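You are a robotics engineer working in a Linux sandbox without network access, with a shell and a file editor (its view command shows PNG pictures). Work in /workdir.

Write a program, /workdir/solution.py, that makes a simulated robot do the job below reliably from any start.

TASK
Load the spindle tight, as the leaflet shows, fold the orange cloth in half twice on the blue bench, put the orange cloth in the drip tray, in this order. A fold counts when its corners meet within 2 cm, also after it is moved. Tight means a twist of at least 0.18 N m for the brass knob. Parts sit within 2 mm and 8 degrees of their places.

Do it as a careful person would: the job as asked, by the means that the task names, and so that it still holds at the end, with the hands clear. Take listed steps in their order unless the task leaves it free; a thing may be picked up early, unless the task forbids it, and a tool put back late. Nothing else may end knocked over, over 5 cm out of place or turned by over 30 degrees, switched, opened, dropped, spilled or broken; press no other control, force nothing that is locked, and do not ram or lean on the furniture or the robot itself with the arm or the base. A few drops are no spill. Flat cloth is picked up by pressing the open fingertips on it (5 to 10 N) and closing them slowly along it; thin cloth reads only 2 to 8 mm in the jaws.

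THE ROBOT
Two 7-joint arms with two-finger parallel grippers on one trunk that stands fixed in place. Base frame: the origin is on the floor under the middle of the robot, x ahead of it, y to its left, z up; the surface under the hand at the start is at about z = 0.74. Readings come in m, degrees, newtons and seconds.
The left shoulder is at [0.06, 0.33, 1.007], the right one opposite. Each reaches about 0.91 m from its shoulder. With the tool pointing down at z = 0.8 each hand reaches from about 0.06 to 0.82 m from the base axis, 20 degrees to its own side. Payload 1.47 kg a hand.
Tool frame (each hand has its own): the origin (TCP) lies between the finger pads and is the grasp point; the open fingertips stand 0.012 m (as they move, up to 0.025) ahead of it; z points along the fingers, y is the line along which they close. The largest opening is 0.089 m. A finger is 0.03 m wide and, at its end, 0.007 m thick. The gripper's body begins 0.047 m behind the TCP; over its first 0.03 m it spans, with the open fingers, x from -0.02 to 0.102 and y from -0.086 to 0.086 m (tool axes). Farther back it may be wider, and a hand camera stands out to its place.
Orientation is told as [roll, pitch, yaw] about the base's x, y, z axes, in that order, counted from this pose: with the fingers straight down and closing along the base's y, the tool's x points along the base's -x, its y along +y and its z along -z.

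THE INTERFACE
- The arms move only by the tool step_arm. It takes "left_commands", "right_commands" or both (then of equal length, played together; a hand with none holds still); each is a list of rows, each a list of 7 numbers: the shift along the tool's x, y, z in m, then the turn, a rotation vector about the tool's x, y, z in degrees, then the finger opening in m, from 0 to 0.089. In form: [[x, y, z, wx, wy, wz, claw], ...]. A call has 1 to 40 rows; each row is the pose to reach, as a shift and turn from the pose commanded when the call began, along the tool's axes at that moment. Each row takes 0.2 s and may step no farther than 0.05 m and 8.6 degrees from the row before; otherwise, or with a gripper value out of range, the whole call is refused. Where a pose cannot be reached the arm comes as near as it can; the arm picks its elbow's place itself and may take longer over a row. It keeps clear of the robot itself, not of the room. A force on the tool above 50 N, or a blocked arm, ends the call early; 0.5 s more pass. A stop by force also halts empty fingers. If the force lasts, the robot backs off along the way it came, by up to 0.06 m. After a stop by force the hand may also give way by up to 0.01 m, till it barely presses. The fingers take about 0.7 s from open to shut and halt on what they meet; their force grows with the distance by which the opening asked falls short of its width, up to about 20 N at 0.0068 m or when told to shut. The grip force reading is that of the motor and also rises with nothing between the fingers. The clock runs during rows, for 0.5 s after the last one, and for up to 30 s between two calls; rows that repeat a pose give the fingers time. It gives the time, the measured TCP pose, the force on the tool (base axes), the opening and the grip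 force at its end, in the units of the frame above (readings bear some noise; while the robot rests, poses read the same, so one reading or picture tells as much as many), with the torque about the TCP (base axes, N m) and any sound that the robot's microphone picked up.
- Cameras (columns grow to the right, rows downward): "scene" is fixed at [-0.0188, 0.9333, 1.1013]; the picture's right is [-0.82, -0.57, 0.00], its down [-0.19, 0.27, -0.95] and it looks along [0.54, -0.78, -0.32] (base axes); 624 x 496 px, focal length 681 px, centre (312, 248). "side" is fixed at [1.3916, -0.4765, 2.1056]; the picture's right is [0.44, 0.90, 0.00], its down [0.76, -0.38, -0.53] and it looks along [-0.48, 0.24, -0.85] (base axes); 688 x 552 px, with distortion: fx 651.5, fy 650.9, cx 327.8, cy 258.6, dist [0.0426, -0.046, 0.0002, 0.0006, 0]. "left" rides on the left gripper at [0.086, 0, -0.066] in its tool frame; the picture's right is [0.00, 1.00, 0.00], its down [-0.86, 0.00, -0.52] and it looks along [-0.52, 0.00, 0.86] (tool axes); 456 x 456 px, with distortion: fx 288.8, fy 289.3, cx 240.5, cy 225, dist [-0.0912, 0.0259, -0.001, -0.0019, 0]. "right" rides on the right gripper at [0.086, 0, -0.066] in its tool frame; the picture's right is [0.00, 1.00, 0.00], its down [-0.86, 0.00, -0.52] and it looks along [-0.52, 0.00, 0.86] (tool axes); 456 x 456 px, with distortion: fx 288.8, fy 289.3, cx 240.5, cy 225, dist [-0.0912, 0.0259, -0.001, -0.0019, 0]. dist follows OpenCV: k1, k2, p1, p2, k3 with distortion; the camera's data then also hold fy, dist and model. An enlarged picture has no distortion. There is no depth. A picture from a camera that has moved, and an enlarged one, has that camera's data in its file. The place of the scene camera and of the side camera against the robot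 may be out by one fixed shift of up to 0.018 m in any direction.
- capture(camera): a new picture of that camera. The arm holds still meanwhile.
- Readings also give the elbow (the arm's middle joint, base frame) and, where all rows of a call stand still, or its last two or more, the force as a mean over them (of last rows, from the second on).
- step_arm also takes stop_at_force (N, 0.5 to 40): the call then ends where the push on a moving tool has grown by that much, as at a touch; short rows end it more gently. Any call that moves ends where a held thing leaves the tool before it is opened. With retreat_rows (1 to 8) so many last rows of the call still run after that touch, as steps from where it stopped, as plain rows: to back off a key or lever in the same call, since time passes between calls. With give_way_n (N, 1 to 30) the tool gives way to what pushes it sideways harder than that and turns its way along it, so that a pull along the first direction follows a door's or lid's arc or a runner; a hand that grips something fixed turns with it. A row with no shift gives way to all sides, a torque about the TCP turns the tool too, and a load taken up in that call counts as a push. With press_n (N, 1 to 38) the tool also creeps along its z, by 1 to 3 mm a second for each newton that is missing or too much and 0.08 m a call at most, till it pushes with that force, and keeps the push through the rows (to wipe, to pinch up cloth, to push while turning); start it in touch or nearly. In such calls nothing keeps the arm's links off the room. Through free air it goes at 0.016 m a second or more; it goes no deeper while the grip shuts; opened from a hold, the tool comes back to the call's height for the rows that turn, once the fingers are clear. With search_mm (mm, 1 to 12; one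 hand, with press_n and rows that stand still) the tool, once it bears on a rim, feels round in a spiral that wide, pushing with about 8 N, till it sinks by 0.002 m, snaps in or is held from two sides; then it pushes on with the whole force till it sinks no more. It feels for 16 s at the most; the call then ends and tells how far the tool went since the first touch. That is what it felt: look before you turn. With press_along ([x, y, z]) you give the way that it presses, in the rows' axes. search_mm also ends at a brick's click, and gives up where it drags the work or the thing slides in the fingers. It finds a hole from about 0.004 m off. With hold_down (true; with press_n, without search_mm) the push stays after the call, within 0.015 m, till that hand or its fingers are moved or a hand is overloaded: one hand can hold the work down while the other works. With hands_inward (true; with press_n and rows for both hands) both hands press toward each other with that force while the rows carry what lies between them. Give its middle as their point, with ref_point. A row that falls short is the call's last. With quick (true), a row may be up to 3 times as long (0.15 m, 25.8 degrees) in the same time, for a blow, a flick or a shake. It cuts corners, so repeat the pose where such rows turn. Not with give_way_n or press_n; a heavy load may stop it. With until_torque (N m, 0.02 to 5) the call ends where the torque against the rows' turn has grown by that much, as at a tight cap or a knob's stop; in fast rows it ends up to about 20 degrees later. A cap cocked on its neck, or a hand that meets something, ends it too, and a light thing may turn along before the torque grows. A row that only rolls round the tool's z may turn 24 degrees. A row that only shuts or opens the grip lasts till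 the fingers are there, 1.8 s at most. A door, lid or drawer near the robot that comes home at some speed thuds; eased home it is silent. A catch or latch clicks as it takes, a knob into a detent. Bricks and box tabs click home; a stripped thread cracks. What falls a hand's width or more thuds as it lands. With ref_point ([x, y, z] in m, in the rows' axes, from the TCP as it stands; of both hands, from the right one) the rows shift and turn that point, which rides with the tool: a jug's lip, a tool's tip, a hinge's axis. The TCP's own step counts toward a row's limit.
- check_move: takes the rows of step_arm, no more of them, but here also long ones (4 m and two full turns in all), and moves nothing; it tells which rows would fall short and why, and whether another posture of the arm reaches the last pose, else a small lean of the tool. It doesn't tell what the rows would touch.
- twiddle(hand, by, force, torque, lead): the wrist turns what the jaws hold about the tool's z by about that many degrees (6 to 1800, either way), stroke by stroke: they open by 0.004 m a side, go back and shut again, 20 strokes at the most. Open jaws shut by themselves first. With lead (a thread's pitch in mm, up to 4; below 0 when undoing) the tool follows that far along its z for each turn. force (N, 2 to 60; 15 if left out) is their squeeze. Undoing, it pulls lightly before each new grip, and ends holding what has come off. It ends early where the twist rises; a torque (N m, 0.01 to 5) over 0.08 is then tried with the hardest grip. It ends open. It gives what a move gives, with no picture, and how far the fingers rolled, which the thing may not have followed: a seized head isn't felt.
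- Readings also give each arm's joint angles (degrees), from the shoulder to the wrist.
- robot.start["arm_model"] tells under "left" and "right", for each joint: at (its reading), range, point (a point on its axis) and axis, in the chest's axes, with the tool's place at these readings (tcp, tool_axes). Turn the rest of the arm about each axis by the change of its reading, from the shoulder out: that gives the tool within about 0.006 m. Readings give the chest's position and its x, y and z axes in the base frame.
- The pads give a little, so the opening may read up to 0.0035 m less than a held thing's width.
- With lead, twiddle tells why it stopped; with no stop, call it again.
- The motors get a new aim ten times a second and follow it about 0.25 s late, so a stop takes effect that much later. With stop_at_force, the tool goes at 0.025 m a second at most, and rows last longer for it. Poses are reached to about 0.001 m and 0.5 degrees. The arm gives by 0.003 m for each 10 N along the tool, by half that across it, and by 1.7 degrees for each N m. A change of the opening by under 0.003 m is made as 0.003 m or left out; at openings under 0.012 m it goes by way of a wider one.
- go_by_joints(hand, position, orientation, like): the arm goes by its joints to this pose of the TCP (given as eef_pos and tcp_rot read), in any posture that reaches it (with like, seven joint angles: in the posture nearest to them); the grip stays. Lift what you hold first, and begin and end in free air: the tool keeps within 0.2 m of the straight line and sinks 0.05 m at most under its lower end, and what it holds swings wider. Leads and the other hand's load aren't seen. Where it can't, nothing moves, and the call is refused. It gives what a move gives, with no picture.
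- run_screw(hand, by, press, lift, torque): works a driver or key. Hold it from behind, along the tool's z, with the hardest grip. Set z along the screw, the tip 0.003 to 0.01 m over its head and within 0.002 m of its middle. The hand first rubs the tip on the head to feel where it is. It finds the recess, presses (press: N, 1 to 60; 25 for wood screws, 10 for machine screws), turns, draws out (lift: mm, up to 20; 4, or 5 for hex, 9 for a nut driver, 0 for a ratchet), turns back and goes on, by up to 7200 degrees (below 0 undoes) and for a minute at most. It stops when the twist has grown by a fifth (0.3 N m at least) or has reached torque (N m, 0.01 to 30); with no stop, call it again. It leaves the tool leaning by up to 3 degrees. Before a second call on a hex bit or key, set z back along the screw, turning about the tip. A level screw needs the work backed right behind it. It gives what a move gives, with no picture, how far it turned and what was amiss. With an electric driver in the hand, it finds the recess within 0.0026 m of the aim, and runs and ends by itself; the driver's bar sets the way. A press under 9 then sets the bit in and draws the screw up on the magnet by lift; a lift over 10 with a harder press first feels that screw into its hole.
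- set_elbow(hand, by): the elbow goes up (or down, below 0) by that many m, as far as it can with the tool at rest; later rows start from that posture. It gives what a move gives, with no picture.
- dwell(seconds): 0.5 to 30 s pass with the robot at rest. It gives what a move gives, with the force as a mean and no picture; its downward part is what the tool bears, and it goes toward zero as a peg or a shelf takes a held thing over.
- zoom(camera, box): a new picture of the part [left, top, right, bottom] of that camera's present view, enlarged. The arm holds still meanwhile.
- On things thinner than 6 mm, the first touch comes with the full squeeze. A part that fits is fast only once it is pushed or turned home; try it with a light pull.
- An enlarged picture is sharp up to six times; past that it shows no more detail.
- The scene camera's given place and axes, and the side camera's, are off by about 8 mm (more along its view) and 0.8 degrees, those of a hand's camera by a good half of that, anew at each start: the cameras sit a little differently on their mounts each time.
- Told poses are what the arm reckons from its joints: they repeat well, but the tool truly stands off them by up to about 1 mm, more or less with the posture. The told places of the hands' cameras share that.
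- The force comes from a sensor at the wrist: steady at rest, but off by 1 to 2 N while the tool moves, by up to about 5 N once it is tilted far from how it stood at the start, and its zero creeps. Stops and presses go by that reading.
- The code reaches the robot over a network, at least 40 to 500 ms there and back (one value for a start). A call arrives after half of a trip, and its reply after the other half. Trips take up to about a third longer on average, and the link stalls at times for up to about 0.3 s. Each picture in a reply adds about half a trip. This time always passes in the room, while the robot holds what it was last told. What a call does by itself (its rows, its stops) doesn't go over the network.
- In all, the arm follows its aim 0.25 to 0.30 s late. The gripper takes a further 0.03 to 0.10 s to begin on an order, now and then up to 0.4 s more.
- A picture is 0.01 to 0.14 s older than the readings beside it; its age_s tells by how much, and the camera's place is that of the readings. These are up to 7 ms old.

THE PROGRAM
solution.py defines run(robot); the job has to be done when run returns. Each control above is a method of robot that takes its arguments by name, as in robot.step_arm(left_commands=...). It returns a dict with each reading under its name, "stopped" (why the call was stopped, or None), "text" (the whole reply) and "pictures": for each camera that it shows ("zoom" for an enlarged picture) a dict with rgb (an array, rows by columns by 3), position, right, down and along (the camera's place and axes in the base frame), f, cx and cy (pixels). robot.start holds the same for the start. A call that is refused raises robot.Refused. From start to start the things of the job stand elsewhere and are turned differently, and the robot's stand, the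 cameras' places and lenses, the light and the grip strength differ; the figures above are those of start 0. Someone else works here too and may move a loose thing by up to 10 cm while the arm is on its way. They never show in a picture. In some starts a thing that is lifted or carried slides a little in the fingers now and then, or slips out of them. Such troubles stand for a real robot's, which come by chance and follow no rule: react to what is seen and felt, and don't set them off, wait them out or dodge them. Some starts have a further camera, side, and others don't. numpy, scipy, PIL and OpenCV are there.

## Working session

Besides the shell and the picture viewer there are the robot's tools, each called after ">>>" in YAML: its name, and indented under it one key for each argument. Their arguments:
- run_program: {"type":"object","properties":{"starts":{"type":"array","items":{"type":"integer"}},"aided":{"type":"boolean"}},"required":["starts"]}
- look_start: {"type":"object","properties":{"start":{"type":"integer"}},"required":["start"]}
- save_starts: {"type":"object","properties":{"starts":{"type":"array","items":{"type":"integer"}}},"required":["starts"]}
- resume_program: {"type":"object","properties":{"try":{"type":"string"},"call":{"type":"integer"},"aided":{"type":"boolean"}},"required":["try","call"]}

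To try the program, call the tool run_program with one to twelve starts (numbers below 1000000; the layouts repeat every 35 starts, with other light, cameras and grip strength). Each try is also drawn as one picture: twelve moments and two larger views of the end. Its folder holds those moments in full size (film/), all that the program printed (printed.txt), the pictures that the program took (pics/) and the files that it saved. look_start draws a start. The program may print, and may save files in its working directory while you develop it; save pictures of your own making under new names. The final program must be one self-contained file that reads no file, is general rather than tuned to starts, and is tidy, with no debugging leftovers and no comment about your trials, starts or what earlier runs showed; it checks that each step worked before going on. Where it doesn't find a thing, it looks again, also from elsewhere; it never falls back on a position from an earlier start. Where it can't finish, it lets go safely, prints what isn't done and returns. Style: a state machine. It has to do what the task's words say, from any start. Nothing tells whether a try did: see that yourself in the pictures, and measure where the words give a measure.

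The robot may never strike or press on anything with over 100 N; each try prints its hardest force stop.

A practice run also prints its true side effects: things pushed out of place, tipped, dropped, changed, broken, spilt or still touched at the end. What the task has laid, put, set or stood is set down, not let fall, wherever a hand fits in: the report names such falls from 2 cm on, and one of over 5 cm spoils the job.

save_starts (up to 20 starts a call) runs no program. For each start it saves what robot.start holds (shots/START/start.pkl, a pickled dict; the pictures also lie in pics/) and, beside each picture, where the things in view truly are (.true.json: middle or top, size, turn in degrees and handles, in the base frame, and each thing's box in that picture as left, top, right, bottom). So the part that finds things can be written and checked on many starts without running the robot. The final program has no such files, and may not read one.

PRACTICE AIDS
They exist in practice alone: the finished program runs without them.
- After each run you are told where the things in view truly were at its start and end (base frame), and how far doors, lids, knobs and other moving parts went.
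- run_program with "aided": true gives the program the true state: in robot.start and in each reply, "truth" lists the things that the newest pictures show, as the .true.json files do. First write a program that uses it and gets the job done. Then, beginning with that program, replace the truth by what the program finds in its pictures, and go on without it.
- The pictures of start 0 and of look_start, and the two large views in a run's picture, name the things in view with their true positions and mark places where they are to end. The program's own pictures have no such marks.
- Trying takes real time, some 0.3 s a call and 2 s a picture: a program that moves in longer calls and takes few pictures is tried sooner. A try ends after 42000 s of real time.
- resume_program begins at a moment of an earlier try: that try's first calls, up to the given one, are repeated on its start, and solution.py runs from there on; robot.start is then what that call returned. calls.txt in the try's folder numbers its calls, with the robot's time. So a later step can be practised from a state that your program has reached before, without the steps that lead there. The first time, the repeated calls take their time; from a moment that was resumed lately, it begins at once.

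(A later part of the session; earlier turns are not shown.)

```bash
cd /workdir && wc -l src/*.py solution.py && cat src/d_job.py
```

```text
   313 src/a_core.py
   110 src/b_view.py
    43 src/c_aided.py
   261 src/c_vision.py
   702 src/d_job.py
    70 src/old_b_view.py
   388 src/old_d_job.py
     5 src/s_cal.py
    20 src/s_pinch.py
    28 src/s_pinch2.py
    32 src/s_pinch3.py
     7 src/s_res.py
    82 src/z_dev.py
  1468 solution.py
  3529 total


# ---------------------------------------------------------------------------------------------
# The job
# ---------------------------------------------------------------------------------------------

# Where the left hand looks from: the point under its gaze, its lean and its turn from the shoulder.
OUTLOOKS = (((0.56, 0.25), -31, 180), ((0.36, 0.25), -12, 180), ((0.62, 0.02), -31, 180),
            ((0.52, 0.44), -22, 180), ((0.36, 0.34), -31, 100), ((0.36, -0.02), -12, 180),
            ((0.36, 0.18), -31, 260), ((0.56, -0.22), -31, 180))
MOST_SETBACKS = 10                  # in a row, with no progress between them
BITES = (0.04, 0.047, 0.054, 0.061)  # openings to try in turn on the loose edges of two layers
YAWS = np.arange(0.0, 360.0, 10.0)
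LOWEST_LEAN = -63.0
LOW_REACH = 0.46                    # a hand that leans so far gets no nearer to its shoulder


class Job:
    """A state machine: each state does one step, checks it and returns the next state."""

    def __init__(self, robot):
        self.arms = Arms(robot)
        self.eyes = Eyes(self.arms)
        self.calibrated = False
        self.views, self.loose, self.spindle, self.leaflet = [], [], None, None
        self.held, self.loaded, self.tight = None, 0, False
        self.cloth = Cloth(np.array([0.48, -0.07, BENCH]), 0.0, CLOTH_SIDE, CLOTH_SIDE)
        self.folds, self.misses, self.stowed = 0, 0, False

    def run(self):
        state, setbacks, best = self.wake, 0, (0, False, 0)
        while state:
            try:
                state = state()
            except (Trouble, ValueError) as trouble:
                print(f'{state.__name__}: {trouble}')
                state = self.recover
            progress = (self.loaded, self.tight, self.folds)
            if progress > best:
                setbacks, best = 0, progress
            if state == self.recover:
                setbacks += 1
                state = self.recover if setbacks <= MOST_SETBACKS else self.give_up

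    def next_step(self):
        if not self.calibrated:
            return self.calibrate
        if self.held:
            return self.put_down
        if self.loaded < len(STACK):
            return self.feel_stack if STACK[self.loaded] in self.missing() else self.fetch
        return self.hold_base

    def recover(self):
        self.free_hands()
        return self.inspect_cloth if self.tight else self.survey

    def give_up(self):
        for step in (self.free_hands, lambda: self.held and self.put_down()):
            try:
                step()
            except Trouble as trouble:
                print(f'letting go: {trouble}')
        missing = [(self.tight, 'the spindle is not loaded tight'),
                   (self.folds == 2, 'the cloth is not folded twice'),
                   (self.stowed, 'the cloth is not in the drip tray')]
        print('Not done: ' + '; '.join(text for done, text in missing if not done) + '.')

    # ----- moving about -----

    @property
    def stack_top(self):
        return BENCH + DISC.height + sum(kind.height for kind in STACK[:self.loaded])

    def stack_distance(self, points):
        posts, top = [(0.005, SHAFT_TIP)], BENCH
        for kind in (DISC, *STACK[:self.loaded]):
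            top += kind.height
            posts.append((kind.radius, top))
        apart = np.hypot(*(points - self.spindle.place)[:, :2].T)
        return min(np.maximum(apart - radius, points[:, 2] - top).min() for radius, top in posts)

    def clearance(self, pose, but=None):
        """The least distance between the hand and the things round it."""
        points = pose.outline()
        posts = [(thing.place, thing.kind.radius + 0.004 * (not thing.stands), BENCH + thing.height)
                 for thing in self.loose if thing is not but]
        posts += [(shoulder, 0.07, 1.1) for shoulder in self.arms.shoulder.values()]
        gaps = [np.maximum(np.hypot(*(points - place)[:, :2].T) - radius, points[:, 2] - top).min()
                for place, radius, top in posts]
        if self.spindle and self.spindle is not but:
            gaps.append(self.stack_distance(points))
        return min(gaps + ([self.leaflet.distance(points)] if self.leaflet else []))

    def within_reach(self, hand, pose):
        return self.arms.reaches(hand, pose) and self.arms.reaches(hand, self.above(pose))

    def choose(self, poses, but=None, room=0.02):
        """The left hand's pose with the most room; of equally good ones, the easiest to get to."""
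        def merit(pose):
            return (min(self.clearance(pose, but), room) - 2e-4 * abs(pose.lean)
                    - 1e-5 * abs(pose.yaw - self.arms.aim[LEFT].yaw))

        best = max((self.arms.wound(LEFT, pose) for pose in poses if self.within_reach(LEFT, pose)),
                   key=merit, default=None)
        if best is None or self.clearance(best, but) < 0:
            raise Trouble('there is no room for the hand')
        return best

    @staticmethod
    def above(pose, height=TRAVEL):
        tips = pose.point + pose.axes[:, 2] * finger_reach(pose.width)
        return pose.moved(UP * max(0.0, height - tips[2]))

    def travel(self, hand, goal):
        """Lifts the hand clear of everything and takes it over its goal."""
        self.arms.take_reading(hand)
        height = TRAVEL + (0.012 if self.held or self.loaded == len(STACK) else 0.0)
        self.arms.go(hand, self.above(self.arms.aim[hand], height),
                     self.above(self.arms.wound(hand, goal), height))

    def park(self, hand):
        return Pose(self.arms.shoulder[hand] + [0.26, 0.12 * SIDE[hand], 0.05], 180.0, 0.0,
                    self.arms.aim[hand].width)

    def come_in_low(self, hand, pose):
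        """Swings the hand into the posture that holds it nearly level, above and short of a pose."""
        high = pose.moved(UP * 0.2)
        room = np.linalg.norm((pose.point - self.arms.shoulder[hand])[:2]) - LOW_REACH
        self.arms.swing(hand, high.moved(direction(pose.yaw) * np.clip(room, 0.0, 0.15)), wrist=-55)

    def leave_low(self, hand):
        """Takes the load off a nearly level hand, draws it back and swings it upright."""
        arms = self.arms
        for _ in range(6):
            arms.move(hand, arms.aim[hand].moved(UP * 0.007), step=0.004, hold=2)
            if arms.lift_force(hand) < 2.5:
                break
        arms.take_reading(hand)
        pose, back = arms.aim[hand], direction(arms.aim[hand].yaw)
        arms.go(hand, pose.moved(UP * 0.008), pose.moved(UP * 0.015 + back * 0.05), step=0.012)
        room = np.linalg.norm((pose.point - arms.shoulder[hand])[:2]) - LOW_REACH
        arms.go(hand, pose.moved(UP * 0.2 + back * np.clip(room, 0.0, 0.08)))
        arms.swing(hand, self.park(hand))

    def free_hands(self):
        """Lifts both hands into free air. A part stays in the fingers, anything else is let go."""
        arms = self.arms
        if self.held and not self.grips(self.held.width):
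            self.held = None
        for hand in (LEFT, RIGHT):
            arms.take_reading(hand)
            if not (hand == LEFT and self.held):
                arms.grip(hand, min(arms.width(hand) + 0.016, 0.089))
            if arms.aim[hand].lean < -45:
                self.leave_low(hand)
            else:
                arms.move(hand, self.above(arms.aim[hand], TRAVEL + 0.012), step=0.02)
        self.travel(RIGHT, self.park(RIGHT))

    # ----- finding things -----

    def wake(self):
        for hand in (RIGHT, LEFT):
            self.arms.swing(hand, self.park(hand))
        return self.survey

    def overlook(self, hand, point, lean=-CAMERA_TILT, turn=180):
        """A picture of the surroundings of a point, from high above it."""
        yaw = self.arms.azimuth(hand, point) + turn
        sight = np.array([-np.sin(np.radians(CAMERA_TILT)), 0.0, np.cos(np.radians(CAMERA_TILT))])
        pose = Pose.placing(CAMERA_PLACE + 0.43 * sight, at(point, BENCH), yaw, lean,
                            self.arms.aim[hand].width if self.held else 0.089)
        for back in sorted(np.arange(-0.1, 0.3, 0.02), key=abs):
            if self.arms.reaches(hand, pose.moved(direction(yaw) * back)):
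                self.travel(hand, pose.moved(direction(yaw) * back))
                return self.eyes.look(hand)
        raise Trouble('that place is out of sight')

    def missing(self):
        """The kinds of the parts that should lie loose on the bench and have not been seen."""
        kinds = list(STACK[self.loaded + bool(self.held):])
        for thing in self.loose:
            if thing.kind in kinds:
                kinds.remove(thing.kind)
        return kinds

    def is_new(self, view, spot, spindle_seen):
        """Whether a spot is open to the eye and not taken by a known thing."""
        sight = view.sight_line(spot + UP * 0.01)
        return not (cdist(sight[:85], self.arms.aim[LEFT].outline()).min() < 0.009
                    or self.leaflet and self.leaflet.distance(sight) < 0.002
                    or spindle_seen and self.stack_distance(sight) < 0.002
                    or any(np.linalg.norm(thing.place - spot) < thing.kind.radius + 0.008
                           for thing in self.loose))

    def survey(self):
        """Looks the bench over, from further places for as long as something is missing."""
        self.views, self.loose, spindle_seen = [], [], False
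        for point, lean, turn in OUTLOOKS:
            view = self.overlook(LEFT, point, lean, turn)
            self.views.append(view)
            if len(self.views) == 1 or not self.leaflet:
                self.leaflet = find_leaflet(view, np.array([0.68, 0.23, BENCH])) or self.leaflet
            spots = find_spots(view, at(point, BENCH), 0.36)
            if self.spindle and not spindle_seen:
                spots.insert(0, self.spindle.place)
            for spot in spots:
                if self.is_new(view, spot, spindle_seen) and (self.missing() or not spindle_seen):
                    close_up = self.eyes.close_up(LEFT, spot + UP * 0.01, 0.055)
                    thing = identify(close_up, spot)
                    if thing and thing.kind is DISC:
                        self.spindle, spindle_seen = thing, True
                        self.loose = [part for part in self.loose if self.stack_distance(
                            view.sight_line(part.centre)) > 0]
                    elif thing and thing.kind in self.missing():
                        thing.way_from_cloth = way_from_cloth(close_up, thing)
                        self.loose.append(thing)
            if spindle_seen and self.leaflet and not self.missing():
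                return self.next_step()
        if not (spindle_seen and self.leaflet):
            raise Trouble('the spindle or its leaflet is nowhere to be seen')
        return self.next_step()

    def spot(self, thing, reach=0.012):
        """Looks closely at a thing and brings its place up to date."""
        view = self.eyes.close_up(LEFT, thing.centre, thing.kind.radius + reach + 0.015)
        found = (find_standing(view, thing.kind, thing.place, reach) if thing.axis[2]
                 else find_lying(view, [thing.kind], thing.place, reach, thing.axis))
        if not found or found.stands != thing.stands:
            raise Trouble(f'the {thing.kind.name} is not where it was')
        thing.place, thing.axis = found.place, found.axis
        return view

    def calibrate(self):
        """Finds how the left camera sits by taking it round a stator, high up and low down."""
        def poses(thing, height, stations):
            azimuth = self.arms.azimuth(LEFT, thing.place)
            round_it = [Pose.tips(at(thing.place, height) + direction(azimuth + 90) * aside,
                                  azimuth + turn, 0.0, 0.03) for turn, aside in stations]
            return [pose for pose in round_it if self.within_reach(LEFT, pose)
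                    and min(self.clearance(pose), self.clearance(self.above(pose))) > 0.02]

        def rounds(thing):
            return (poses(thing, TRAVEL, ((70, 0.0), (180, -0.06), (180, 0.06), (290, 0.0))),
                    poses(thing, BENCH + 0.055, ((290, 0.0), (180, 0.0), (70, 0.0))))

        stators = [thing for thing in self.loose if thing.kind in (LARGE, MEDIUM, SMALL) and thing.stands]
        stator = max(stators, default=None, key=lambda thing: sum(map(len, rounds(thing))) - abs(
            np.linalg.norm(thing.place - self.arms.shoulder[LEFT]) - 0.52))
        if not stator or len(rounds(stator)[0]) < 3:
            raise Trouble('no stator stands free enough to set the camera by')
        sightings = []
        for which in (0, 1):
            for pose in rounds(stator)[which]:
                self.travel(LEFT, pose)
                self.arms.go(LEFT, self.arms.wound(LEFT, pose), hold=2)
                sightings.append((self.spot(stator, 0.025), stator.place + UP * stator.height))
            stator.place = self.eyes.calibrate(LEFT, sightings)
        self.calibrated = True
        return self.survey

    # ----- loading the spindle -----

    def grips(self, width):
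        return abs(self.arms.width(LEFT) - width) < 0.003

    def check_hold(self):
        if not self.grips(self.held.width):
            raise Trouble(f'the {self.held.kind.name} has left the fingers')

    def foot(self):
        return self.arms.point(LEFT) + self.arms.axes(LEFT) @ self.held.foot

    def leans(self, part):
        """The leans at which to take a standing part. Leaning lets the shaft pass beside the palm."""
        def can_plumb(point, but):
            width = 2 * part.kind.radius
            poses = (Pose.placing([0.0, 0.0, finger_reach(width)], point, yaw, 0.0, width) for yaw in YAWS)
            return any(self.within_reach(LEFT, pose) and self.clearance(pose, but) > 0.004 for pose in poses)

        if part.kind is KNOB:
            return [0.0] if can_plumb(part.centre, part) or part.place[2] > BENCH else [22.0]
        high_enough = self.stack_top > SHAFT_TIP - 0.07
        return [0.0, 22.0] if high_enough and can_plumb(at(self.spindle.place, self.stack_top), self.spindle) else [22.0]

    def grasps(self, part, by_ends):
        """The poses that grip a part, with the fingers still open round it."""
        kind = part.kind
        width = kind.height if by_ends else 2 * kind.radius
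        reach = finger_reach(width)
        if part.stands:
            return [Pose.placing([0.0, 0.0, reach],
                                 part.place + UP * (0.011 if kind is KNOB else 0.0068 if lean else 0.003),
                                 yaw, lean, width + 0.016) for yaw, lean in product(YAWS, self.leans(part))]
        if by_ends:
< truncated lines 312-445 >
... self.loaded + 1, seat.copy()
        arms.go(LEFT, self.above(arms.aim[LEFT]), step=0.025)
        self.spot(self.spindle, 0.03)
        if np.linalg.norm(self.spindle.place - seat) > 0.008:
            self.loaded -= 1
            raise Trouble('the part stands beside the shaft')
        return self.fetch

    def feel_stack(self):
        """A part that is missing from the bench may have fallen onto the shaft."""
        arms, kind = self.arms, STACK[self.loaded]
        part = Thing(kind, self.spindle.place)
        part.place[2] = SHAFT_TIP - 0.002 if kind is KNOB else self.stack_top
        grasp = self.choose(self.grasps(part, False), but=self.spindle)
        self.travel(LEFT, grasp)
        self.spot(self.spindle)
        if self.seize(part, grasp.moved(at(self.spindle.place - part.place, 0.0)), 2 * kind.radius):
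            return self.release if kind is not KNOB else self.lift_off
        self.free_hands()
        return self.fetch

    def hold_base(self):
        """The right hand's fingertips press on the foot of the spindle, either side of the stack."""
        arms = self.arms
        azimuth = arms.azimuth(RIGHT, self.spindle.place)
        self.travel(LEFT, self.choose([Pose.tips(at(self.spindle.place, TRAVEL), azimuth + turn, 0.0,
                                                 arms.aim[LEFT].width) for turn in (150, 180, 210)]))
        self.spot(self.spindle)
        ahead = direction(azimuth)
        hold = Pose.placing([-0.015, 0.0, finger_reach(0.054)],
                            at(self.spindle.place, BENCH + DISC.height) - ahead * 0.016,
                            azimuth + 180, LOWEST_LEAN - 1, 0.054)
        self.come_in_low(RIGHT, hold)
        arms.settle(RIGHT, hold.moved(UP * 0.008 - ahead * 0.07))
        self.spot(self.spindle, 0.003)
        if arms.move(RIGHT, hold.moved(UP * 0.008), stop_at_force=4):
            raise Trouble('the right hand met the stack')
        arms.move(RIGHT, hold.moved(-UP * 0.006), stop_at_force=3)
        if abs(arms.point(RIGHT)[2] - hold.point[2]) > 0.004:
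            raise Trouble('the right hand missed the foot of the spindle')
        arms.move(RIGHT, arms.aim[RIGHT], hold=8, press_n=20, hold_down=True,
                  press_along=(hold.axes.T @ -UP).tolist())
        if arms.lift_force(RIGHT) < 12:
            raise Trouble('the right hand does not hold the spindle down')
        return self.start_knob if self.held else self.screw_down

    def resists_pull(self, free):
        """Whether the knob stays on the shaft under a light pull."""
        arms, start, height = self.arms, self.arms.aim[LEFT], self.foot()[2]
        for rise in np.arange(0.003, 0.012, 0.002):
            arms.move(LEFT, start.moved(UP * rise), hold=2)
            self.check_hold()
            if self.foot()[2] > height + 0.003:
                return False
            if arms.lift_force(LEFT) < free - 3.5:
                arms.move(LEFT, start.moved(UP * 0.001))
                return True
        return False

    def start_knob(self):
        arms = self.arms
        for attempt in range(3):
            self.line_up(arms.azimuth(RIGHT, self.spindle.place) + 180)
            wound_up = arms.azimuth(LEFT, self.spindle.place) + 340
            for height in (0.015, 0.005):
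                arms.settle(LEFT, self.carrying(self.spindle.place, SHAFT_TIP + height, wound_up))
            free = arms.lift_force(LEFT)
            if not self.lower_to(SHAFT_TIP - 0.01):
                raise Trouble('the knob missed the shaft')
            if attempt:
                self.feel_for_hole()
            for _ in range(2):
                arms.move(LEFT, arms.aim[LEFT]._replace(yaw=arms.aim[LEFT].yaw - 150), press_n=4)
                self.check_hold()
            if self.resists_pull(free):
                self.spindle.place = at(self.foot(), BENCH)
                self.held, self.loaded = None, len(STACK)
                arms.grip(LEFT, 0.04)
                return self.screw_down
        raise Trouble('the knob does not take the thread')

    def twiddle(self, angle, torque, force):
        """Turns the knob in; tells whether the twist rose to `torque`."""
        arms, place = self.arms, self.spindle.place
        arms.go(LEFT, Pose.placing([0.0, 0.0, finger_reach(2 * KNOB.radius)], at(place, SHAFT_TIP + 0.006),
                                   arms.azimuth(LEFT, place) + 280, 0.0, 0.04))
        reply = arms.call('twiddle', hand=LEFT, by=angle, torque=torque, force=force, lead=THREAD_PITCH_MM)
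        arms.take_reading(LEFT)
        return 'rose to the torque' in (reply['stopped'] or '')

    def screw_down(self):
        arms = self.arms
        if not (any(self.twiddle(1000, 0.1, 15) for _ in range(4))
                and any(self.twiddle(120, 0.21, 60) for _ in range(2))):
            raise Trouble('the knob does not come tight')
        self.twiddle(120, 0.3, 60)
        top = Pose.tips(at(self.spindle.place, self.stack_top), arms.aim[LEFT].yaw, 0.0, 0.006)
        arms.go(LEFT, top.opened(0.04).moved(UP * 0.018), top.moved(UP * 0.012), hold=3)
        arms.move(LEFT, top.moved(-UP * 0.005), stop_at_force=2.5)
        note('knob top', arms.point(LEFT)[2] - top.point[2])
        if arms.point(LEFT)[2] > top.point[2] + 0.0035:
            raise Trouble('the knob is stuck short of the stack')
        self.tight = True
        arms.go(LEFT, self.above(arms.aim[LEFT], TRAVEL + 0.03))
        self.leave_low(RIGHT)
        self.spot(self.spindle)
        return self.inspect_cloth

    # ----- folding the cloth -----

    def inspect_cloth(self):
        """Looks at the cloth and tells from its outline how far the folding has got."""
        stages = (((1, 1), self.fold_once), ((0.5, 1), self.fold_again), ((0.5, 0.5), self.stow))
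        for lean in (-CAMERA_TILT, -22.0, -12.0):
            near = self.cloth.middle
            view = self.overlook(LEFT, near - 0.05 * direction(self.arms.azimuth(LEFT, near)), lean)
            cloth = find_cloth(view, near, 0.002 * 2 ** self.folds)
            tag(view, 'cloth', cloth=cloth and tuple(cloth))
            if cloth:
                self.cloth, self.views = cloth, [view]
                for folds, (shares, step) in enumerate(stages):
                    if cloth.measures(*shares) and np.linalg.norm(cloth.middle - near) < 0.08:
                        self.folds = folds
                        return step
        raise Trouble('the cloth does not lie squarely')

    def pinch(self, poses, press, least, shift=np.zeros(3)):
        """Presses the open fingers on the cloth, shuts them slowly along it and lifts it a little.

        With all the layers between the fingers, the opening reads more than `least`.
        """
        arms = self.arms
        for hand in sorted(poses):
            self.travel(hand, poses[hand])
        for hand, pose in poses.items():
            arms.settle(hand, pose.moved(UP * 0.03))
            if cloth_has_moved(self.views[0], self.eyes.look(hand), 0.006 if hand == LEFT else 0.015):
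                raise Trouble('the cloth is not where it was')
        if arms.play({hand: [pose.moved(UP * 0.012)] for hand, pose in poses.items()}, stop_at_force=6):
            raise Trouble('the fingers met something')
        arms.play({hand: [arms.aim[hand]] for hand in poses}, hold=6, press_n=press)
        shut = {hand: arms.aim[hand].moved(shift).opened(0.0) for hand in poses}
        if arms.play({hand: [shut[hand]] for hand in poses}, ramp=12, hold=2, press_n=press):
            arms.play({hand: [shut[hand]] for hand in poses}, hold=2)
        for _ in range(3):
            if not arms.play({hand: [shut[hand].moved(UP * 0.019)] for hand in poses}, step=0.02, hold=2):
                break
        for hand in poses:
            arms.take_reading(hand)
        note('pinch', [arms.width(hand) for hand in poses])
        if not all(least < arms.width(hand) < 0.009 for hand in poses):
            arms.play({hand: [shut[hand].moved(UP * 0.003)] for hand in poses}, step=0.01)
            arms.play({hand: [arms.aim[hand]] for hand in poses}, hold=3, press_n=press)
            arms.play({hand: [arms.aim[hand].moved(-shift).opened(pose.width)] for hand, pose in poses.items()},
                      ramp=8, hold=2, press_n=press)
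            self.misses += 1
            raise Trouble('the fingers did not catch all the layers of the cloth')
        self.misses = 0

    def drape(self, grips, way, stations, width=0.0, **options):
        """Takes the hands through (distance along `way`, height) stations, counted from `grips`."""
        self.arms.sweep({hand: [pose.moved(way * far + UP * high).opened(width) for far, high in stations]
                         for hand, pose in grips.items()}, **options)

    def fold_once(self):
        """Lifts the cloth by its middle line, so that it hangs double, and lays it down that way."""
        arms, cloth = self.arms, self.cloth
        grips = {}
        for hand, side in SIDE.items():
            middle, length = cloth_across(self.views[0], cloth.middle + cloth.left * side * (cloth.width / 2 - 0.018),
                                          cloth.yaw)
            if abs(length - CLOTH_SIDE) > 0.015:
                raise Trouble('an edge of the cloth is hidden or rucked')
            grips[hand] = arms.wound(hand, Pose.tips(middle - cloth.ahead * 0.0015, cloth.yaw + 90 * side, 0.0, 0.04))
        self.pinch(grips, 7, 0.0012)
        way, crease = -cloth.ahead, np.clip(cloth.middle[0] - 0.41, 0.03, 0.13)
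        grips = {hand: grips[hand].moved(way * crease + cloth.left * side * 0.003) for hand, side in SIDE.items()}
        self.drape(grips, way, [(-crease, 0.153)], step=0.02)
        self.drape(grips, way, [(-0.178, 0.155)], step=0.02, hold=2)
        self.drape(grips, way, [(-0.035, 0.017), (0.0, 0.005)], step=0.015)
        self.drape(grips, way, [(0.01, 0.005), (0.03, 0.008)], width=0.02, ramp=3)
        arms.sweep({hand: [self.above(arms.aim[hand].opened(0.03))] for hand in grips})
        self.travel(RIGHT, self.park(RIGHT))
        self.cloth = cloth._replace(middle=cloth.middle + way * (crease - 0.05))
        return self.inspect_cloth

    def fold_again(self):
        """The same across the strip. The far hand pinches at the open edge to catch both layers."""
        def feasibility(plan):
            poses = [(hand, pose.moved(way * far + UP * high)) for hand, pose in plan[0].items()
                     for far, high in ((0.0, 0.0), (plan[1] - 0.14, 0.16), (plan[1] + 0.075, 0.15))]
            return sum(arms.reaches(hand, pose) and self.clearance(pose) > 0.01 for hand, pose in poses)

        arms, cloth, way = self.arms, self.cloth, -self.cloth.left
        edge = cloth.middle + cloth.ahead * cloth.length / 2 + cloth.left * 0.002
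        poses = (Pose.tips(edge - cloth.ahead * 0.147, cloth.yaw, 18.0, 0.04),
                 Pose.tips(edge - cloth.ahead * 0.011, cloth.yaw + 180, 0.0, BITES[self.misses % len(BITES)]))
        roles = [{hand: arms.wound(hand, pose) for hand, pose in zip(hands, poses)}
                 for hands in ((LEFT, RIGHT), (RIGHT, LEFT))]
        grips, shift = max(product(roles, (0.0, 0.03, 0.06)), key=feasibility)
        note('plan', list(grips), shift, feasibility((grips, shift)))
        self.pinch(grips, 9, 0.003)
        self.drape(grips, way, [(0.0, 0.157)], step=0.02)
        grips = {hand: pose.moved(way * shift) for hand, pose in grips.items()}
        self.drape(grips, way, [(-0.14, 0.157)], step=0.02, hold=3)
        self.drape(grips, way, [(-0.12, 0.132), (-0.066, 0.117), (-0.006, 0.057), (0.035, 0.012)], step=0.012)
        self.drape(grips, way, [(0.035, 0.012)], width=0.022, hold=1)
        self.drape(grips, way, [(0.065, 0.022), (0.065, 0.13)], width=0.022, step=0.015, hold=1)
        self.travel(RIGHT, self.park(RIGHT))
        self.cloth = cloth._replace(middle=cloth.middle + way * (shift - 0.025))
        return self.inspect_cloth

    def see_tray(self):
        near = np.array([0.5, -0.42, BENCH])
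        for lean in (-CAMERA_TILT, -22.0, -12.0):
            view = self.overlook(RIGHT, near - [0.04, 0.0, 0.0], lean)
            tray = find_tray(view, near)
            tag(view, 'tray', tray=tray)
            if tray and np.linalg.norm(tray[0] - near) < 0.12:
                return tray
            near = tray[0] if tray else near
        raise Trouble('the drip tray is nowhere to be seen')

    def stow(self):
        """Draws the folded cloth by its crease over the tray's rim."""
        arms, cloth = self.arms, self.cloth
        self.travel(LEFT, self.park(LEFT))
        centre, turn = self.see_tray()
        left, yaw = cloth.left, cloth.yaw + 180
        start = cloth.middle - left * (cloth.width / 2 - 0.027)
        self.pinch({RIGHT: arms.wound(RIGHT, Pose.tips(start - left * 0.02, yaw, 0.0, 0.04))}, 4, 0.0038,
                   left * 0.02)
        way = direction(turn - 90)
        end = centre + way * 0.05
        pull = 0.4 * np.linalg.norm(end - start)
        knots = np.array([start, start - left * pull * 0.5, end - way * pull * 1.3, end])
        path = []
        for t in np.linspace(0, 1, 12):
            point = np.array([(1 - t) ** 3, 3 * (1 - t) ** 2 * t, 3 * (1 - t) * t * t, t ** 3]) @ knots
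            path.append(arms.wound(RIGHT, Pose.tips(at(point, BENCH + min(0.048, 0.024 + t * 0.6)),
                                                    yaw + (turn + 180 - yaw) * min(1, 1.5 * t), 0.0, 0.0)))
        arms.go(RIGHT, *path, step=0.015)
        down = Pose.tips(at(end + way * 0.01, BENCH + 0.018), path[-1].yaw, 0.0, 0.0)
        arms.go(RIGHT, down, step=0.01)
        arms.grip(RIGHT, 0.03)
        arms.go(RIGHT, down.opened(0.03).moved(way * 0.02 + UP * 0.02))
        self.cloth = cloth._replace(middle=centre)
        return self.inspect_tray

    def inspect_tray(self):
        near = self.cloth.middle
        view = self.overlook(RIGHT, near - 0.04 * direction(self.arms.azimuth(RIGHT, near)))
        tray, cloth = find_tray(view, near), find_cloth(view, near, 0.012)
        tag(view, 'cloth', cloth=cloth and tuple(cloth), tray=tray)
        if not (tray and cloth):
            raise Trouble('the cloth is not to be seen in the tray')
        self.cloth = cloth
        corners = np.array([cloth.middle + cloth.ahead * cloth.length * a + cloth.left * cloth.width * b
                            for a, b in product((-0.5, 0.5), repeat=2)])
        sides = np.array([direction(tray[1]), direction(tray[1] + 90)])
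        note('in tray', np.abs((corners - tray[0]) @ sides.T).max())
        if np.abs((corners - tray[0]) @ sides.T).max() > TRAY_SIDE / 2:
            raise Trouble('the cloth hangs over the rim of the tray')
        self.stowed = True
        if not cloth.measures(0.5, 0.5, 0.014):
            self.folds = 0
            return self.give_up
        print('The spindle is loaded tight and the folded cloth lies in the drip tray.')
        return None


def run(robot):
    Job(robot).run()
```

```bash
cd /workdir && sed -n 300,450p src/d_job.py
```

```text
        if kind is KNOB:
            head = at(part.place + part.axis * KNOB_NECK_HEIGHT / 2, BENCH + kind.radius)
            return [Pose.placing([-0.003, 0.0, reach - 0.005], head, yaw, 18.0, width + 0.02)
                    for yaw in (YAWS if part.axis[2] else [heading(part.axis) + 180])]
        return [Pose.placing([-0.007, 0.0, reach - 0.005], part.centre, heading(part.axis) + turn,
                             0.0, width + 0.02) for turn in (0, 180)]

    def fetch(self):
        """Picks up the next part. One that has fallen over is to be stood up, or first moved clear."""
        arms, kind = self.arms, STACK[self.loaded]
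        options = [thing for thing in self.loose if thing.kind is kind]
        if not options:
            raise Trouble(f'the {kind.name} is nowhere to be seen')
        part = min(options, key=lambda thing: (thing.stands, np.linalg.norm(thing.place - self.spindle.place)))
        by_ends = not part.axis[2] and not any(self.within_reach(LEFT, pose) and self.clearance(pose, part) > 0.004
                                               for pose in self.grasps(part, False))
        width = kind.height if by_ends else 2 * kind.radius
        grasps, out = self.grasps(part, by_ends), part.way_from_cloth
        sidelong = [pose for pose in grasps if out is not None and abs(direction(pose.yaw) @ out) > 0.97
                    and self.within_reach(LEFT, pose) and self.clearance(pose.moved(out * 0.03), part) > 0.003]
        grasp = self.choose(sidelong or grasps, but=part)
        self.travel(LEFT, grasp)
        for height in (0.025, 0.01):
            self.spot(part)
            grasp = min((arms.wound(LEFT, pose) for pose in self.grasps(part, by_ends)),
                        key=lambda pose: abs(pose.yaw - grasp.yaw) + abs(pose.lean - grasp.lean)
                        + np.linalg.norm(pose.point - grasp.point))
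            arms.settle(LEFT, self.above(grasp, BENCH + part.height + height))
        if sidelong:
            # Coming in from the side, the fingers push the cloth's edge away and do not clamp it.
            beside = grasp.moved(out * 0.03 - UP * 0.001)
            arms.go(LEFT, self.above(beside, BENCH + part.height + 0.01), beside,
                    beside.moved(-out * 0.04), step=0.008)
        if not self.seize(part, grasp, width):
            raise Trouble(f'the fingers missed the {kind.name}')
        self.loose.remove(part)
        return self.lift_off

    def seize(self, part, grasp, width):
        """Goes down round a part and shuts the fingers; tells whether they hold it."""
        arms, kind = self.arms, part.kind
        if arms.move(LEFT, grasp, stop_at_force=6):
            raise Trouble('the fingers met something')
        arms.grip(LEFT, width - 0.008 if kind is not KNOB else width - 0.012)
        if self.grips(width):
            foot, lean = part.place, grasp.lean
            if not part.stands and width == 2 * kind.radius:
                foot, lean = part.centre + direction(grasp.yaw) * kind.height / 2, lean - 90
            self.held = Hold(kind, width, arms.axes(LEFT).T @ (foot - arms.point(LEFT)) * [1, 0, 1],
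                             lean, part.stands and not (kind is KNOB and lean))
        return bool(self.held)

    def lift_off(self):
        self.arms.go(LEFT, self.above(self.arms.aim[LEFT], TRAVEL + 0.012), step=0.025)
        self.check_hold()
        if not self.held.fit_to_load:
            return self.put_down
        return self.hold_base if self.held.kind is KNOB else self.thread

    def carrying(self, place, height, yaw=None):
        """The pose that has the held part's foot at this height over a place."""
        aim = self.arms.aim[LEFT]
        return Pose.placing(self.held.foot, at(place, height), aim.yaw if yaw is None else yaw,
                            max(self.held.lean, LOWEST_LEAN), aim.width)

    def put_down(self):
        """Stands the held part on a free patch of the bench."""
        arms, poses = self.arms, []
        nearest = LOW_REACH + 0.04 if self.held.lean < -45 else 0.3
        for place in grid(np.array([0.56, 0.2, BENCH]), 0.26, 0.02).reshape(-1, 3):
            patch = grid(place, 0.045, 0.005)
            if (any(view.sample(view.bench, patch).mean() > 0.97 for view in self.views)
                    and np.linalg.norm(place - self.spindle.place) > 0.11
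                    and nearest < np.linalg.norm((place - arms.shoulder[LEFT])[:2]) < 0.66):
                poses.append(self.carrying(place, BENCH, arms.azimuth(LEFT, place) + 180))
        pose = self.choose(poses, room=0.05)
        if pose.lean < -45:
            self.travel(LEFT, self.park(LEFT))
            self.come_in_low(LEFT, pose)
        self.travel(LEFT, pose)
        arms.go(LEFT, pose.moved(UP * 0.025), step=0.025, hold=1)
        if not arms.move(LEFT, pose.moved(-UP * 0.012), stop_at_force=2.5):
            raise Trouble('the part did not touch down')
        self.check_hold()
        arms.grip(LEFT, self.held.width + 0.02)
        self.held = None
        return self.recover

    def line_up(self, yaw):
        """Brings the held part just over the tip of the shaft."""
        self.travel(LEFT, self.carrying(self.spindle.place, SHAFT_TIP, yaw))
        self.arms.settle(LEFT, self.carrying(self.spindle.place, SHAFT_TIP + 0.015))
        self.spot(self.spindle)

    def lower_to(self, height):
        """Lowers the held part straight down; tells whether it touched something."""
        touched = self.arms.move(LEFT, self.arms.aim[LEFT].moved(UP * (height - self.foot()[2])),
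                                 stop_at_force=3.5)
        self.check_hold()
        return bool(touched)

    def feel_for_hole(self):
        aim = self.arms.aim[LEFT]
        self.arms.move(LEFT, aim, hold=3, press_n=5, search_mm=4, press_along=(aim.axes.T @ -UP).tolist())
        self.check_hold()

    def slide_down_shaft(self):
        self.arms.settle(LEFT, self.carrying(self.spindle.place, SHAFT_TIP + 0.005))
        height = np.inf
        for _ in range(6):
            if not self.lower_to(self.stack_top - 0.008):
                raise Trouble('the part found no seat')
            if self.foot()[2] < self.stack_top + 0.009:
                return
            if self.foot()[2] > height - 0.002:
                self.feel_for_hole()
            height = self.foot()[2]
        raise Trouble('the part does not go down the shaft')

    def thread(self):
        seat = self.choose([self.carrying(self.spindle.place, self.stack_top, yaw)
                            for yaw in YAWS], but=self.spindle)
        self.line_up(seat.yaw)
        self.slide_down_shaft()
        return self.release

    def release(self):
        """Leaves the part on its seat and checks that the spindle stands there."""
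        arms, seat = self.arms, at(self.foot(), BENCH)
        arms.grip(LEFT, self.held.width + 0.012)
        self.held, self.loaded, self.spindle.place = None, self.loaded + 1, seat.copy()
        arms.go(LEFT, self.above(arms.aim[LEFT]), step=0.025)
        self.spot(self.spindle, 0.03)
        if np.linalg.norm(self.spindle.place - seat) > 0.008:
            self.loaded -= 1
            raise Trouble('the part stands beside the shaft')
        return self.fetch

    def feel_stack(self):
        """A part that is missing from the bench may have fallen onto the shaft."""
        arms, kind = self.arms, STACK[self.loaded]
        part = Thing(kind, self.spindle.place)
        part.place[2] = SHAFT_TIP - 0.002 if kind is KNOB else self.stack_top
        grasp = self.choose(self.grasps(part, False), but=self.spindle)
        self.travel(LEFT, grasp)
        self.spot(self.spindle)
        if self.seize(part, grasp.moved(at(self.spindle.place - part.place, 0.0)), 2 * kind.radius):
            return self.release if kind is not KNOB else self.lift_off
        self.free_hands()
        return self.fetch
```

```bash
cd /workdir && cat src/c_vision.py
```

```text
# ---------------------------------------------------------------------------------------------
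# Finding round things
# ---------------------------------------------------------------------------------------------

def grid(middle, half, step, yaw=0.0):
    """A level square of points; its first index runs along the heading `yaw`."""
    ticks = np.arange(-round(half / step), round(half / step) + 1) * step
    return middle + ticks[:, None, None] * direction(yaw) + ticks[:, None] * direction(yaw + 90)


def band(inner, outer):
    """Weights that average over a ring of so many cells, and each cell's bearing from its middle."""
    ticks = np.arange(-int(outer + 1), int(outer + 1) + 1)
    cells = np.add.outer(ticks, 1j * ticks)
    weights = np.clip(np.minimum(np.abs(cells) - inner, outer - np.abs(cells)) + 0.5, 0, 1)
    return weights / weights.sum(), np.angle(cells)


def peak(score):
    return np.unravel_index(score.argmax(), score.shape)


def footprints(view, kind, points, step):
    """How well a standing thing of this kind at each point would fill its outline, and no more."""
    solid = np.minimum(*(view.sample(view.clutter, points + UP * share * kind.height, 0.5)
                         for share in (0.4, 1.0)))
    radius, gap = kind.radius / step, 0.001 / step
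    whole, rim, round_it = (cv2.filter2D(solid, -1, band(inner, outer)[0]) for inner, outer in (
        (-1, radius - gap), (radius - 4 * gap, radius - gap), (radius + 1.5 * gap, radius + 4.5 * gap)))
    return np.minimum(whole, rim) - round_it


def trace_ring(view, centre, radius, reach=0.001):
    """The points of the sharpest edge near a level circle."""
    rays = np.array([direction(angle) for angle in range(0, 360, 5)])
    offsets = np.linspace(-reach, reach, 33)
    colours = np.exp(view.sample(view.shade, centre + rays[:, None] * (radius + offsets)[:, None]))
    steep = np.linalg.norm(np.gradient(colours, axis=1), axis=2)
    best = steep.max(1)
    weights = np.maximum(steep - 0.6 * best[:, None], 1e-9)
    edge = centre + rays * (radius + weights @ offsets / weights.sum(1))[:, None]
    return edge[best >= 0.3 * np.median(best)]


def find_rings(view, radii, centre, reach):
    """The middle of level concentric edges within `reach` of `centre`, and how clear they are."""
    step = 0.0003 + 0.005 * radii[-1]
    points = grid(centre, radii[-1] + reach + 4 * step, step)
    along, across = np.gradient(cv2.GaussianBlur(view.sample(view.shade, points), (0, 0), 1), axis=(0, 1))
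    edges = ((along + 1j * across) ** 2).mean(-1)       # squared, so either polarity counts
    edges /= np.abs(edges) + 0.02 ** 2
    score = 0
    for radius in radii:
        weights, bearing = band(radius / step - 1, radius / step + 1)
        score += (cv2.filter2D(edges.real, -1, weights * np.cos(2 * bearing))
                  + cv2.filter2D(edges.imag, -1, weights * np.sin(2 * bearing))) / len(radii)
    score[np.linalg.norm(points - centre, axis=2) > reach] = 0
    centre = points[peak(score)]
    edge = [trace_ring(view, centre, radius)[:, :2] for radius in radii]
    fit = least_squares(lambda x: np.concatenate([np.hypot(*(ring - x[:2]).T) - radius * x[2]
                                                  for ring, radius in zip(edge, radii)]),
                        [*centre[:2], 1.0], loss='soft_l1', f_scale=1e-4, x_scale=[1e-3, 1e-3, 0.1])
    return at(fit.x, centre[2]), score.max()


def find_standing(view, kind, guess, reach=0.012):
    """The thing of this kind that stands on one of its ends near `guess`, or None."""
    def is_brass(centre):
        return view.sample(view.brass, grid(centre, 0.008, 0.0005)).mean() > 0.2

    top = at(guess, BENCH + kind.height)
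    if kind is KNOB:
        neck, score = find_rings(view, (SPACER.rings[0], KNOB_NECK_RADIUS), top, reach + 0.005)
        if score > SPACER.clarity:
            return Thing(kind, neck, -UP) if is_brass(neck) else None
    centre, score = find_rings(view, kind.rings, top, reach)
    if score > kind.clarity and (kind in (DISC, KNOB) or not is_brass(centre)):
        return Thing(kind, centre)
    return None


def silhouette(view, thing, points, step):
    """The cells of the grid `points` that a lying thing hides."""
    kind, turn = thing.kind, np.linspace(0, 2 * np.pi, 32)[:, None]
    rim = np.cos(turn) * np.cross(UP, thing.axis) + np.sin(turn) * UP
    neck = KNOB_NECK_HEIGHT if kind is KNOB else 0.0
    mask = np.zeros(points.shape[:2], np.uint8)
    for radius, ends in ((kind.radius, (neck, kind.height)), (KNOB_NECK_RADIUS, (0.0, neck))):
        rays = np.vstack([thing.centre + thing.axis * (end - kind.height / 2) + radius * rim
                          for end in ends]) - view.centre
        cast = view.centre + rays * (points[0, 0, 2] - view.centre[2]) / rays[:, 2:]
        cells = np.round((cast - points[0, 0])[:, 1::-1] / step * 16).astype(np.int32)
        cv2.fillConvexPoly(mask, cv2.convexHull(cells), 1, shift=4)
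    return mask


def find_lying(view, kinds, guess, reach=0.012, axis=None):
    """The thing of one of these kinds that lies near `guess`, roughly along `axis` if given, or None."""
    step, fits = 0.0004, []
    for kind in kinds:
        middle = at(guess, BENCH + kind.radius)
        points = grid(middle, 1.7 * kind.radius + 0.004, step)
        clutter = view.sample(view.clutter, grid(middle, 1.7 * kind.radius + 0.004 + reach, step), 0.5)
        yaws = range(0, 360 if kind is KNOB else 180, 5)
        for yaw in yaws if axis is None else heading(axis) + np.arange(-30, 31, 5):
            mask = silhouette(view, Thing(kind, guess, direction(yaw)), points, step)
            inner, outer = mask - cv2.erode(mask, None, iterations=4), cv2.dilate(mask, None, iterations=4) - mask
            weights = (mask / mask.sum() + inner / inner.sum()) / 2 - outer / outer.sum()
            score = cv2.matchTemplate(clutter, weights.astype(np.float32), cv2.TM_CCORR)
            shift = (np.array(peak(score)) - (len(score) - 1) / 2) * step
            fits.append((score.max(), Thing(kind, guess + at(shift, 0), direction(yaw))))
    score, thing = max(fits, key=lambda fit: fit[0])
    return thing if score > 0.6 else None


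def identify(view, guess):
    """The thing that a close-up shows near `guess`, or None."""
    points, fits = grid(guess, 0.055, 0.0006), []
    for kind in KINDS:
        score = footprints(view, kind, points, 0.0006)
        score[np.linalg.norm(points - guess, axis=2) > 0.012] = 0
        fits.append((score.max(), kind, points[peak(score)]))
    for score, kind, place in sorted(fits, key=lambda fit: -fit[0]):
        thing = find_standing(view, kind, place, 0.005) if score > 0.35 else None
        if thing:
            return thing
    return find_lying(view, set(STACK), guess)


def way_from_cloth(view, thing):
    """The level way out from cloth that lies beside a thing or over it, or None."""
    reach = thing.kind.radius + 0.018
    points = grid(thing.centre, reach, 0.002)
    offsets = (thing.centre - points)[view.sample(view.cloth, points) > 0.5]
    offsets = offsets[np.linalg.norm(offsets, axis=1) < reach]
    return direction(heading(offsets.mean(0))) if len(offsets) > 10 else None


def find_spots(view, middle, half):
    """The places within `half` of `middle` where something round seems to be, the clearest first."""
    points, spots = grid(middle, half, 0.002), []
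    scores = np.array([footprints(view, kind, points, 0.002) for kind in KINDS])
    while scores.max() > 0.48:
        which, *cell = peak(scores)
        spots.append(points[tuple(cell)])
        for score, kind in zip(scores, KINDS):
            score[np.linalg.norm(points - spots[-1], axis=2) < KINDS[which].radius + 0.8 * kind.radius] = 0
    return spots


# ---------------------------------------------------------------------------------------------
# Finding the leaflet, the cloth and the tray
# ---------------------------------------------------------------------------------------------

class Leaflet(NamedTuple):
    """The middle of the leaflet's front edge on the bench, and the level way that it leans."""
    place: np.ndarray
    yaw: float

    def distance(self, points):
        side, depth, height = np.array([direction(self.yaw + 90), direction(self.yaw), UP]) @ (
            points - self.place).T
        lean = np.radians(LEAFLET_LEAN)
        return np.max([height * np.sin(lean) - depth * np.cos(lean), depth - LEAFLET_DEPTH,
                       np.abs(side) - LEAFLET_WIDTH / 2, height - LEAFLET_HEIGHT], axis=0).min()


def best_turned(score_of, middle, half, step, yaws):
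    """The score, place and yaw of the highest peak of `score_of` over turned grids."""
    fits = []
    for yaw in yaws:
        points = grid(middle, half, step, yaw)
        score = score_of(points)
        fits.append((score.max(), points[peak(score)], yaw))
    return max(fits, key=lambda fit: fit[0])


def find_leaflet(view, middle):
    """Looks for a long straight edge with the bench before it and white paper behind it."""
    paper, step = view.clutter * (view.tints[2] > -0.1), 0.003

    def score_of(points):
        edge = np.roll(view.sample(paper, points), -1, 0) * np.roll(view.sample(view.bench, points), 1, 0)
        return cv2.blur(edge, (round(LEAFLET_WIDTH / step), 1), borderType=cv2.BORDER_CONSTANT)

    score, place, yaw = best_turned(score_of, middle, 0.36, step, np.arange(-40.0, 41.0))
    return Leaflet(place, yaw) if score > 0.35 else None


def find_tray(view, middle):
    """Looks for a square of the tray's size with bench all round it; returns its middle and yaw."""
    step = 0.003
    inner, gap, outer = (2 * round((TRAY_SIDE + more) / step / 2) + 1 for more in (-0.004, 0.008, 0.04))

    def score_of(points):
        bench = view.sample(view.bench, points)
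        round_it = (cv2.boxFilter(bench, -1, (outer, outer), normalize=False)
                    - cv2.boxFilter(bench, -1, (gap, gap), normalize=False)) / (outer ** 2 - gap ** 2)
        return cv2.blur(view.sample(1 - view.bench, points), (inner, inner)) ** 3 * round_it

    score, place, yaw = best_turned(score_of, at(middle, BENCH + TRAY_HEIGHT), 0.33, step,
                                    np.arange(-45.0, 45.0, 1.5))
    return (at(place, BENCH), yaw) if score > 0.65 else None


class Cloth(NamedTuple):
    """The rectangle that the cloth covers; `yaw` is the heading of its length, roughly ahead."""
    middle: np.ndarray
    yaw: float
    length: float
    width: float

    @property
    def ahead(self):
        return direction(self.yaw)

    @property
    def left(self):
        return direction(self.yaw + 90)

    def measures(self, length, width, slack=0.03):
        """Whether it covers these shares of its side."""
        excess = np.array([self.length - length * CLOTH_SIDE, self.width - width * CLOTH_SIDE])
        return -0.02 < excess.min() and excess.max() < slack


def find_cloth(view, middle, thickness=0.002):
    """The cloth within sight, or None."""
    step = 0.0015
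    points = grid(at(middle, BENCH + thickness), 0.42, step)
    mask = (view.sample(view.cloth, points) > 0.5).astype(np.uint8)
    outlines = cv2.findContours(mask, cv2.RETR_EXTERNAL, cv2.CHAIN_APPROX_NONE)[0]
    outline = max(outlines, key=cv2.contourArea, default=None)
    if outline is None or cv2.contourArea(outline) * step ** 2 < 0.004:
        return None
    edge = points[outline[:, 0, 1], outline[:, 0, 0]]
    yaw = (45 - cv2.minAreaRect(outline)[2]) % 90 - 45
    axes = np.array([direction(yaw), direction(yaw + 90), UP])
    low, high = np.percentile(edge @ axes.T, [8, 92], axis=0)
    return Cloth(at((low + high) / 2 @ axes, BENCH), yaw, *(high - low + step)[:2])


def cloth_across(view, point, yaw):
    """The middle and the length of the cloth along the line through a point."""
    step = 0.001
    points = grid(at(point, BENCH + 0.002), 0.18, step, yaw)[:, 170:191]
    cover = view.sample(view.cloth, points)
    return at(np.tensordot(cover, points) / max(cover.sum(), 1.0), BENCH), cover.mean(1).sum() * step


def cloth_has_moved(before, now, margin):
    """Whether the cloth's edges differ by more than `margin` between two views."""
    step = 0.003
    points = grid(at(now.centre, BENCH + 0.002), 0.21, step)
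    block = np.ones((2 * round(margin / step) + 1,) * 2, np.uint8)
    changed = sum((cv2.erode(before.sample(was, points), block) * now.sample(has, points)).sum()
                  for was, has in ((before.bench, now.cloth), (before.cloth, now.bench)))
    note('changed cm2', changed * step ** 2 * 1e4) if changed > 10 else None
    return changed * step ** 2 > 0.001
```

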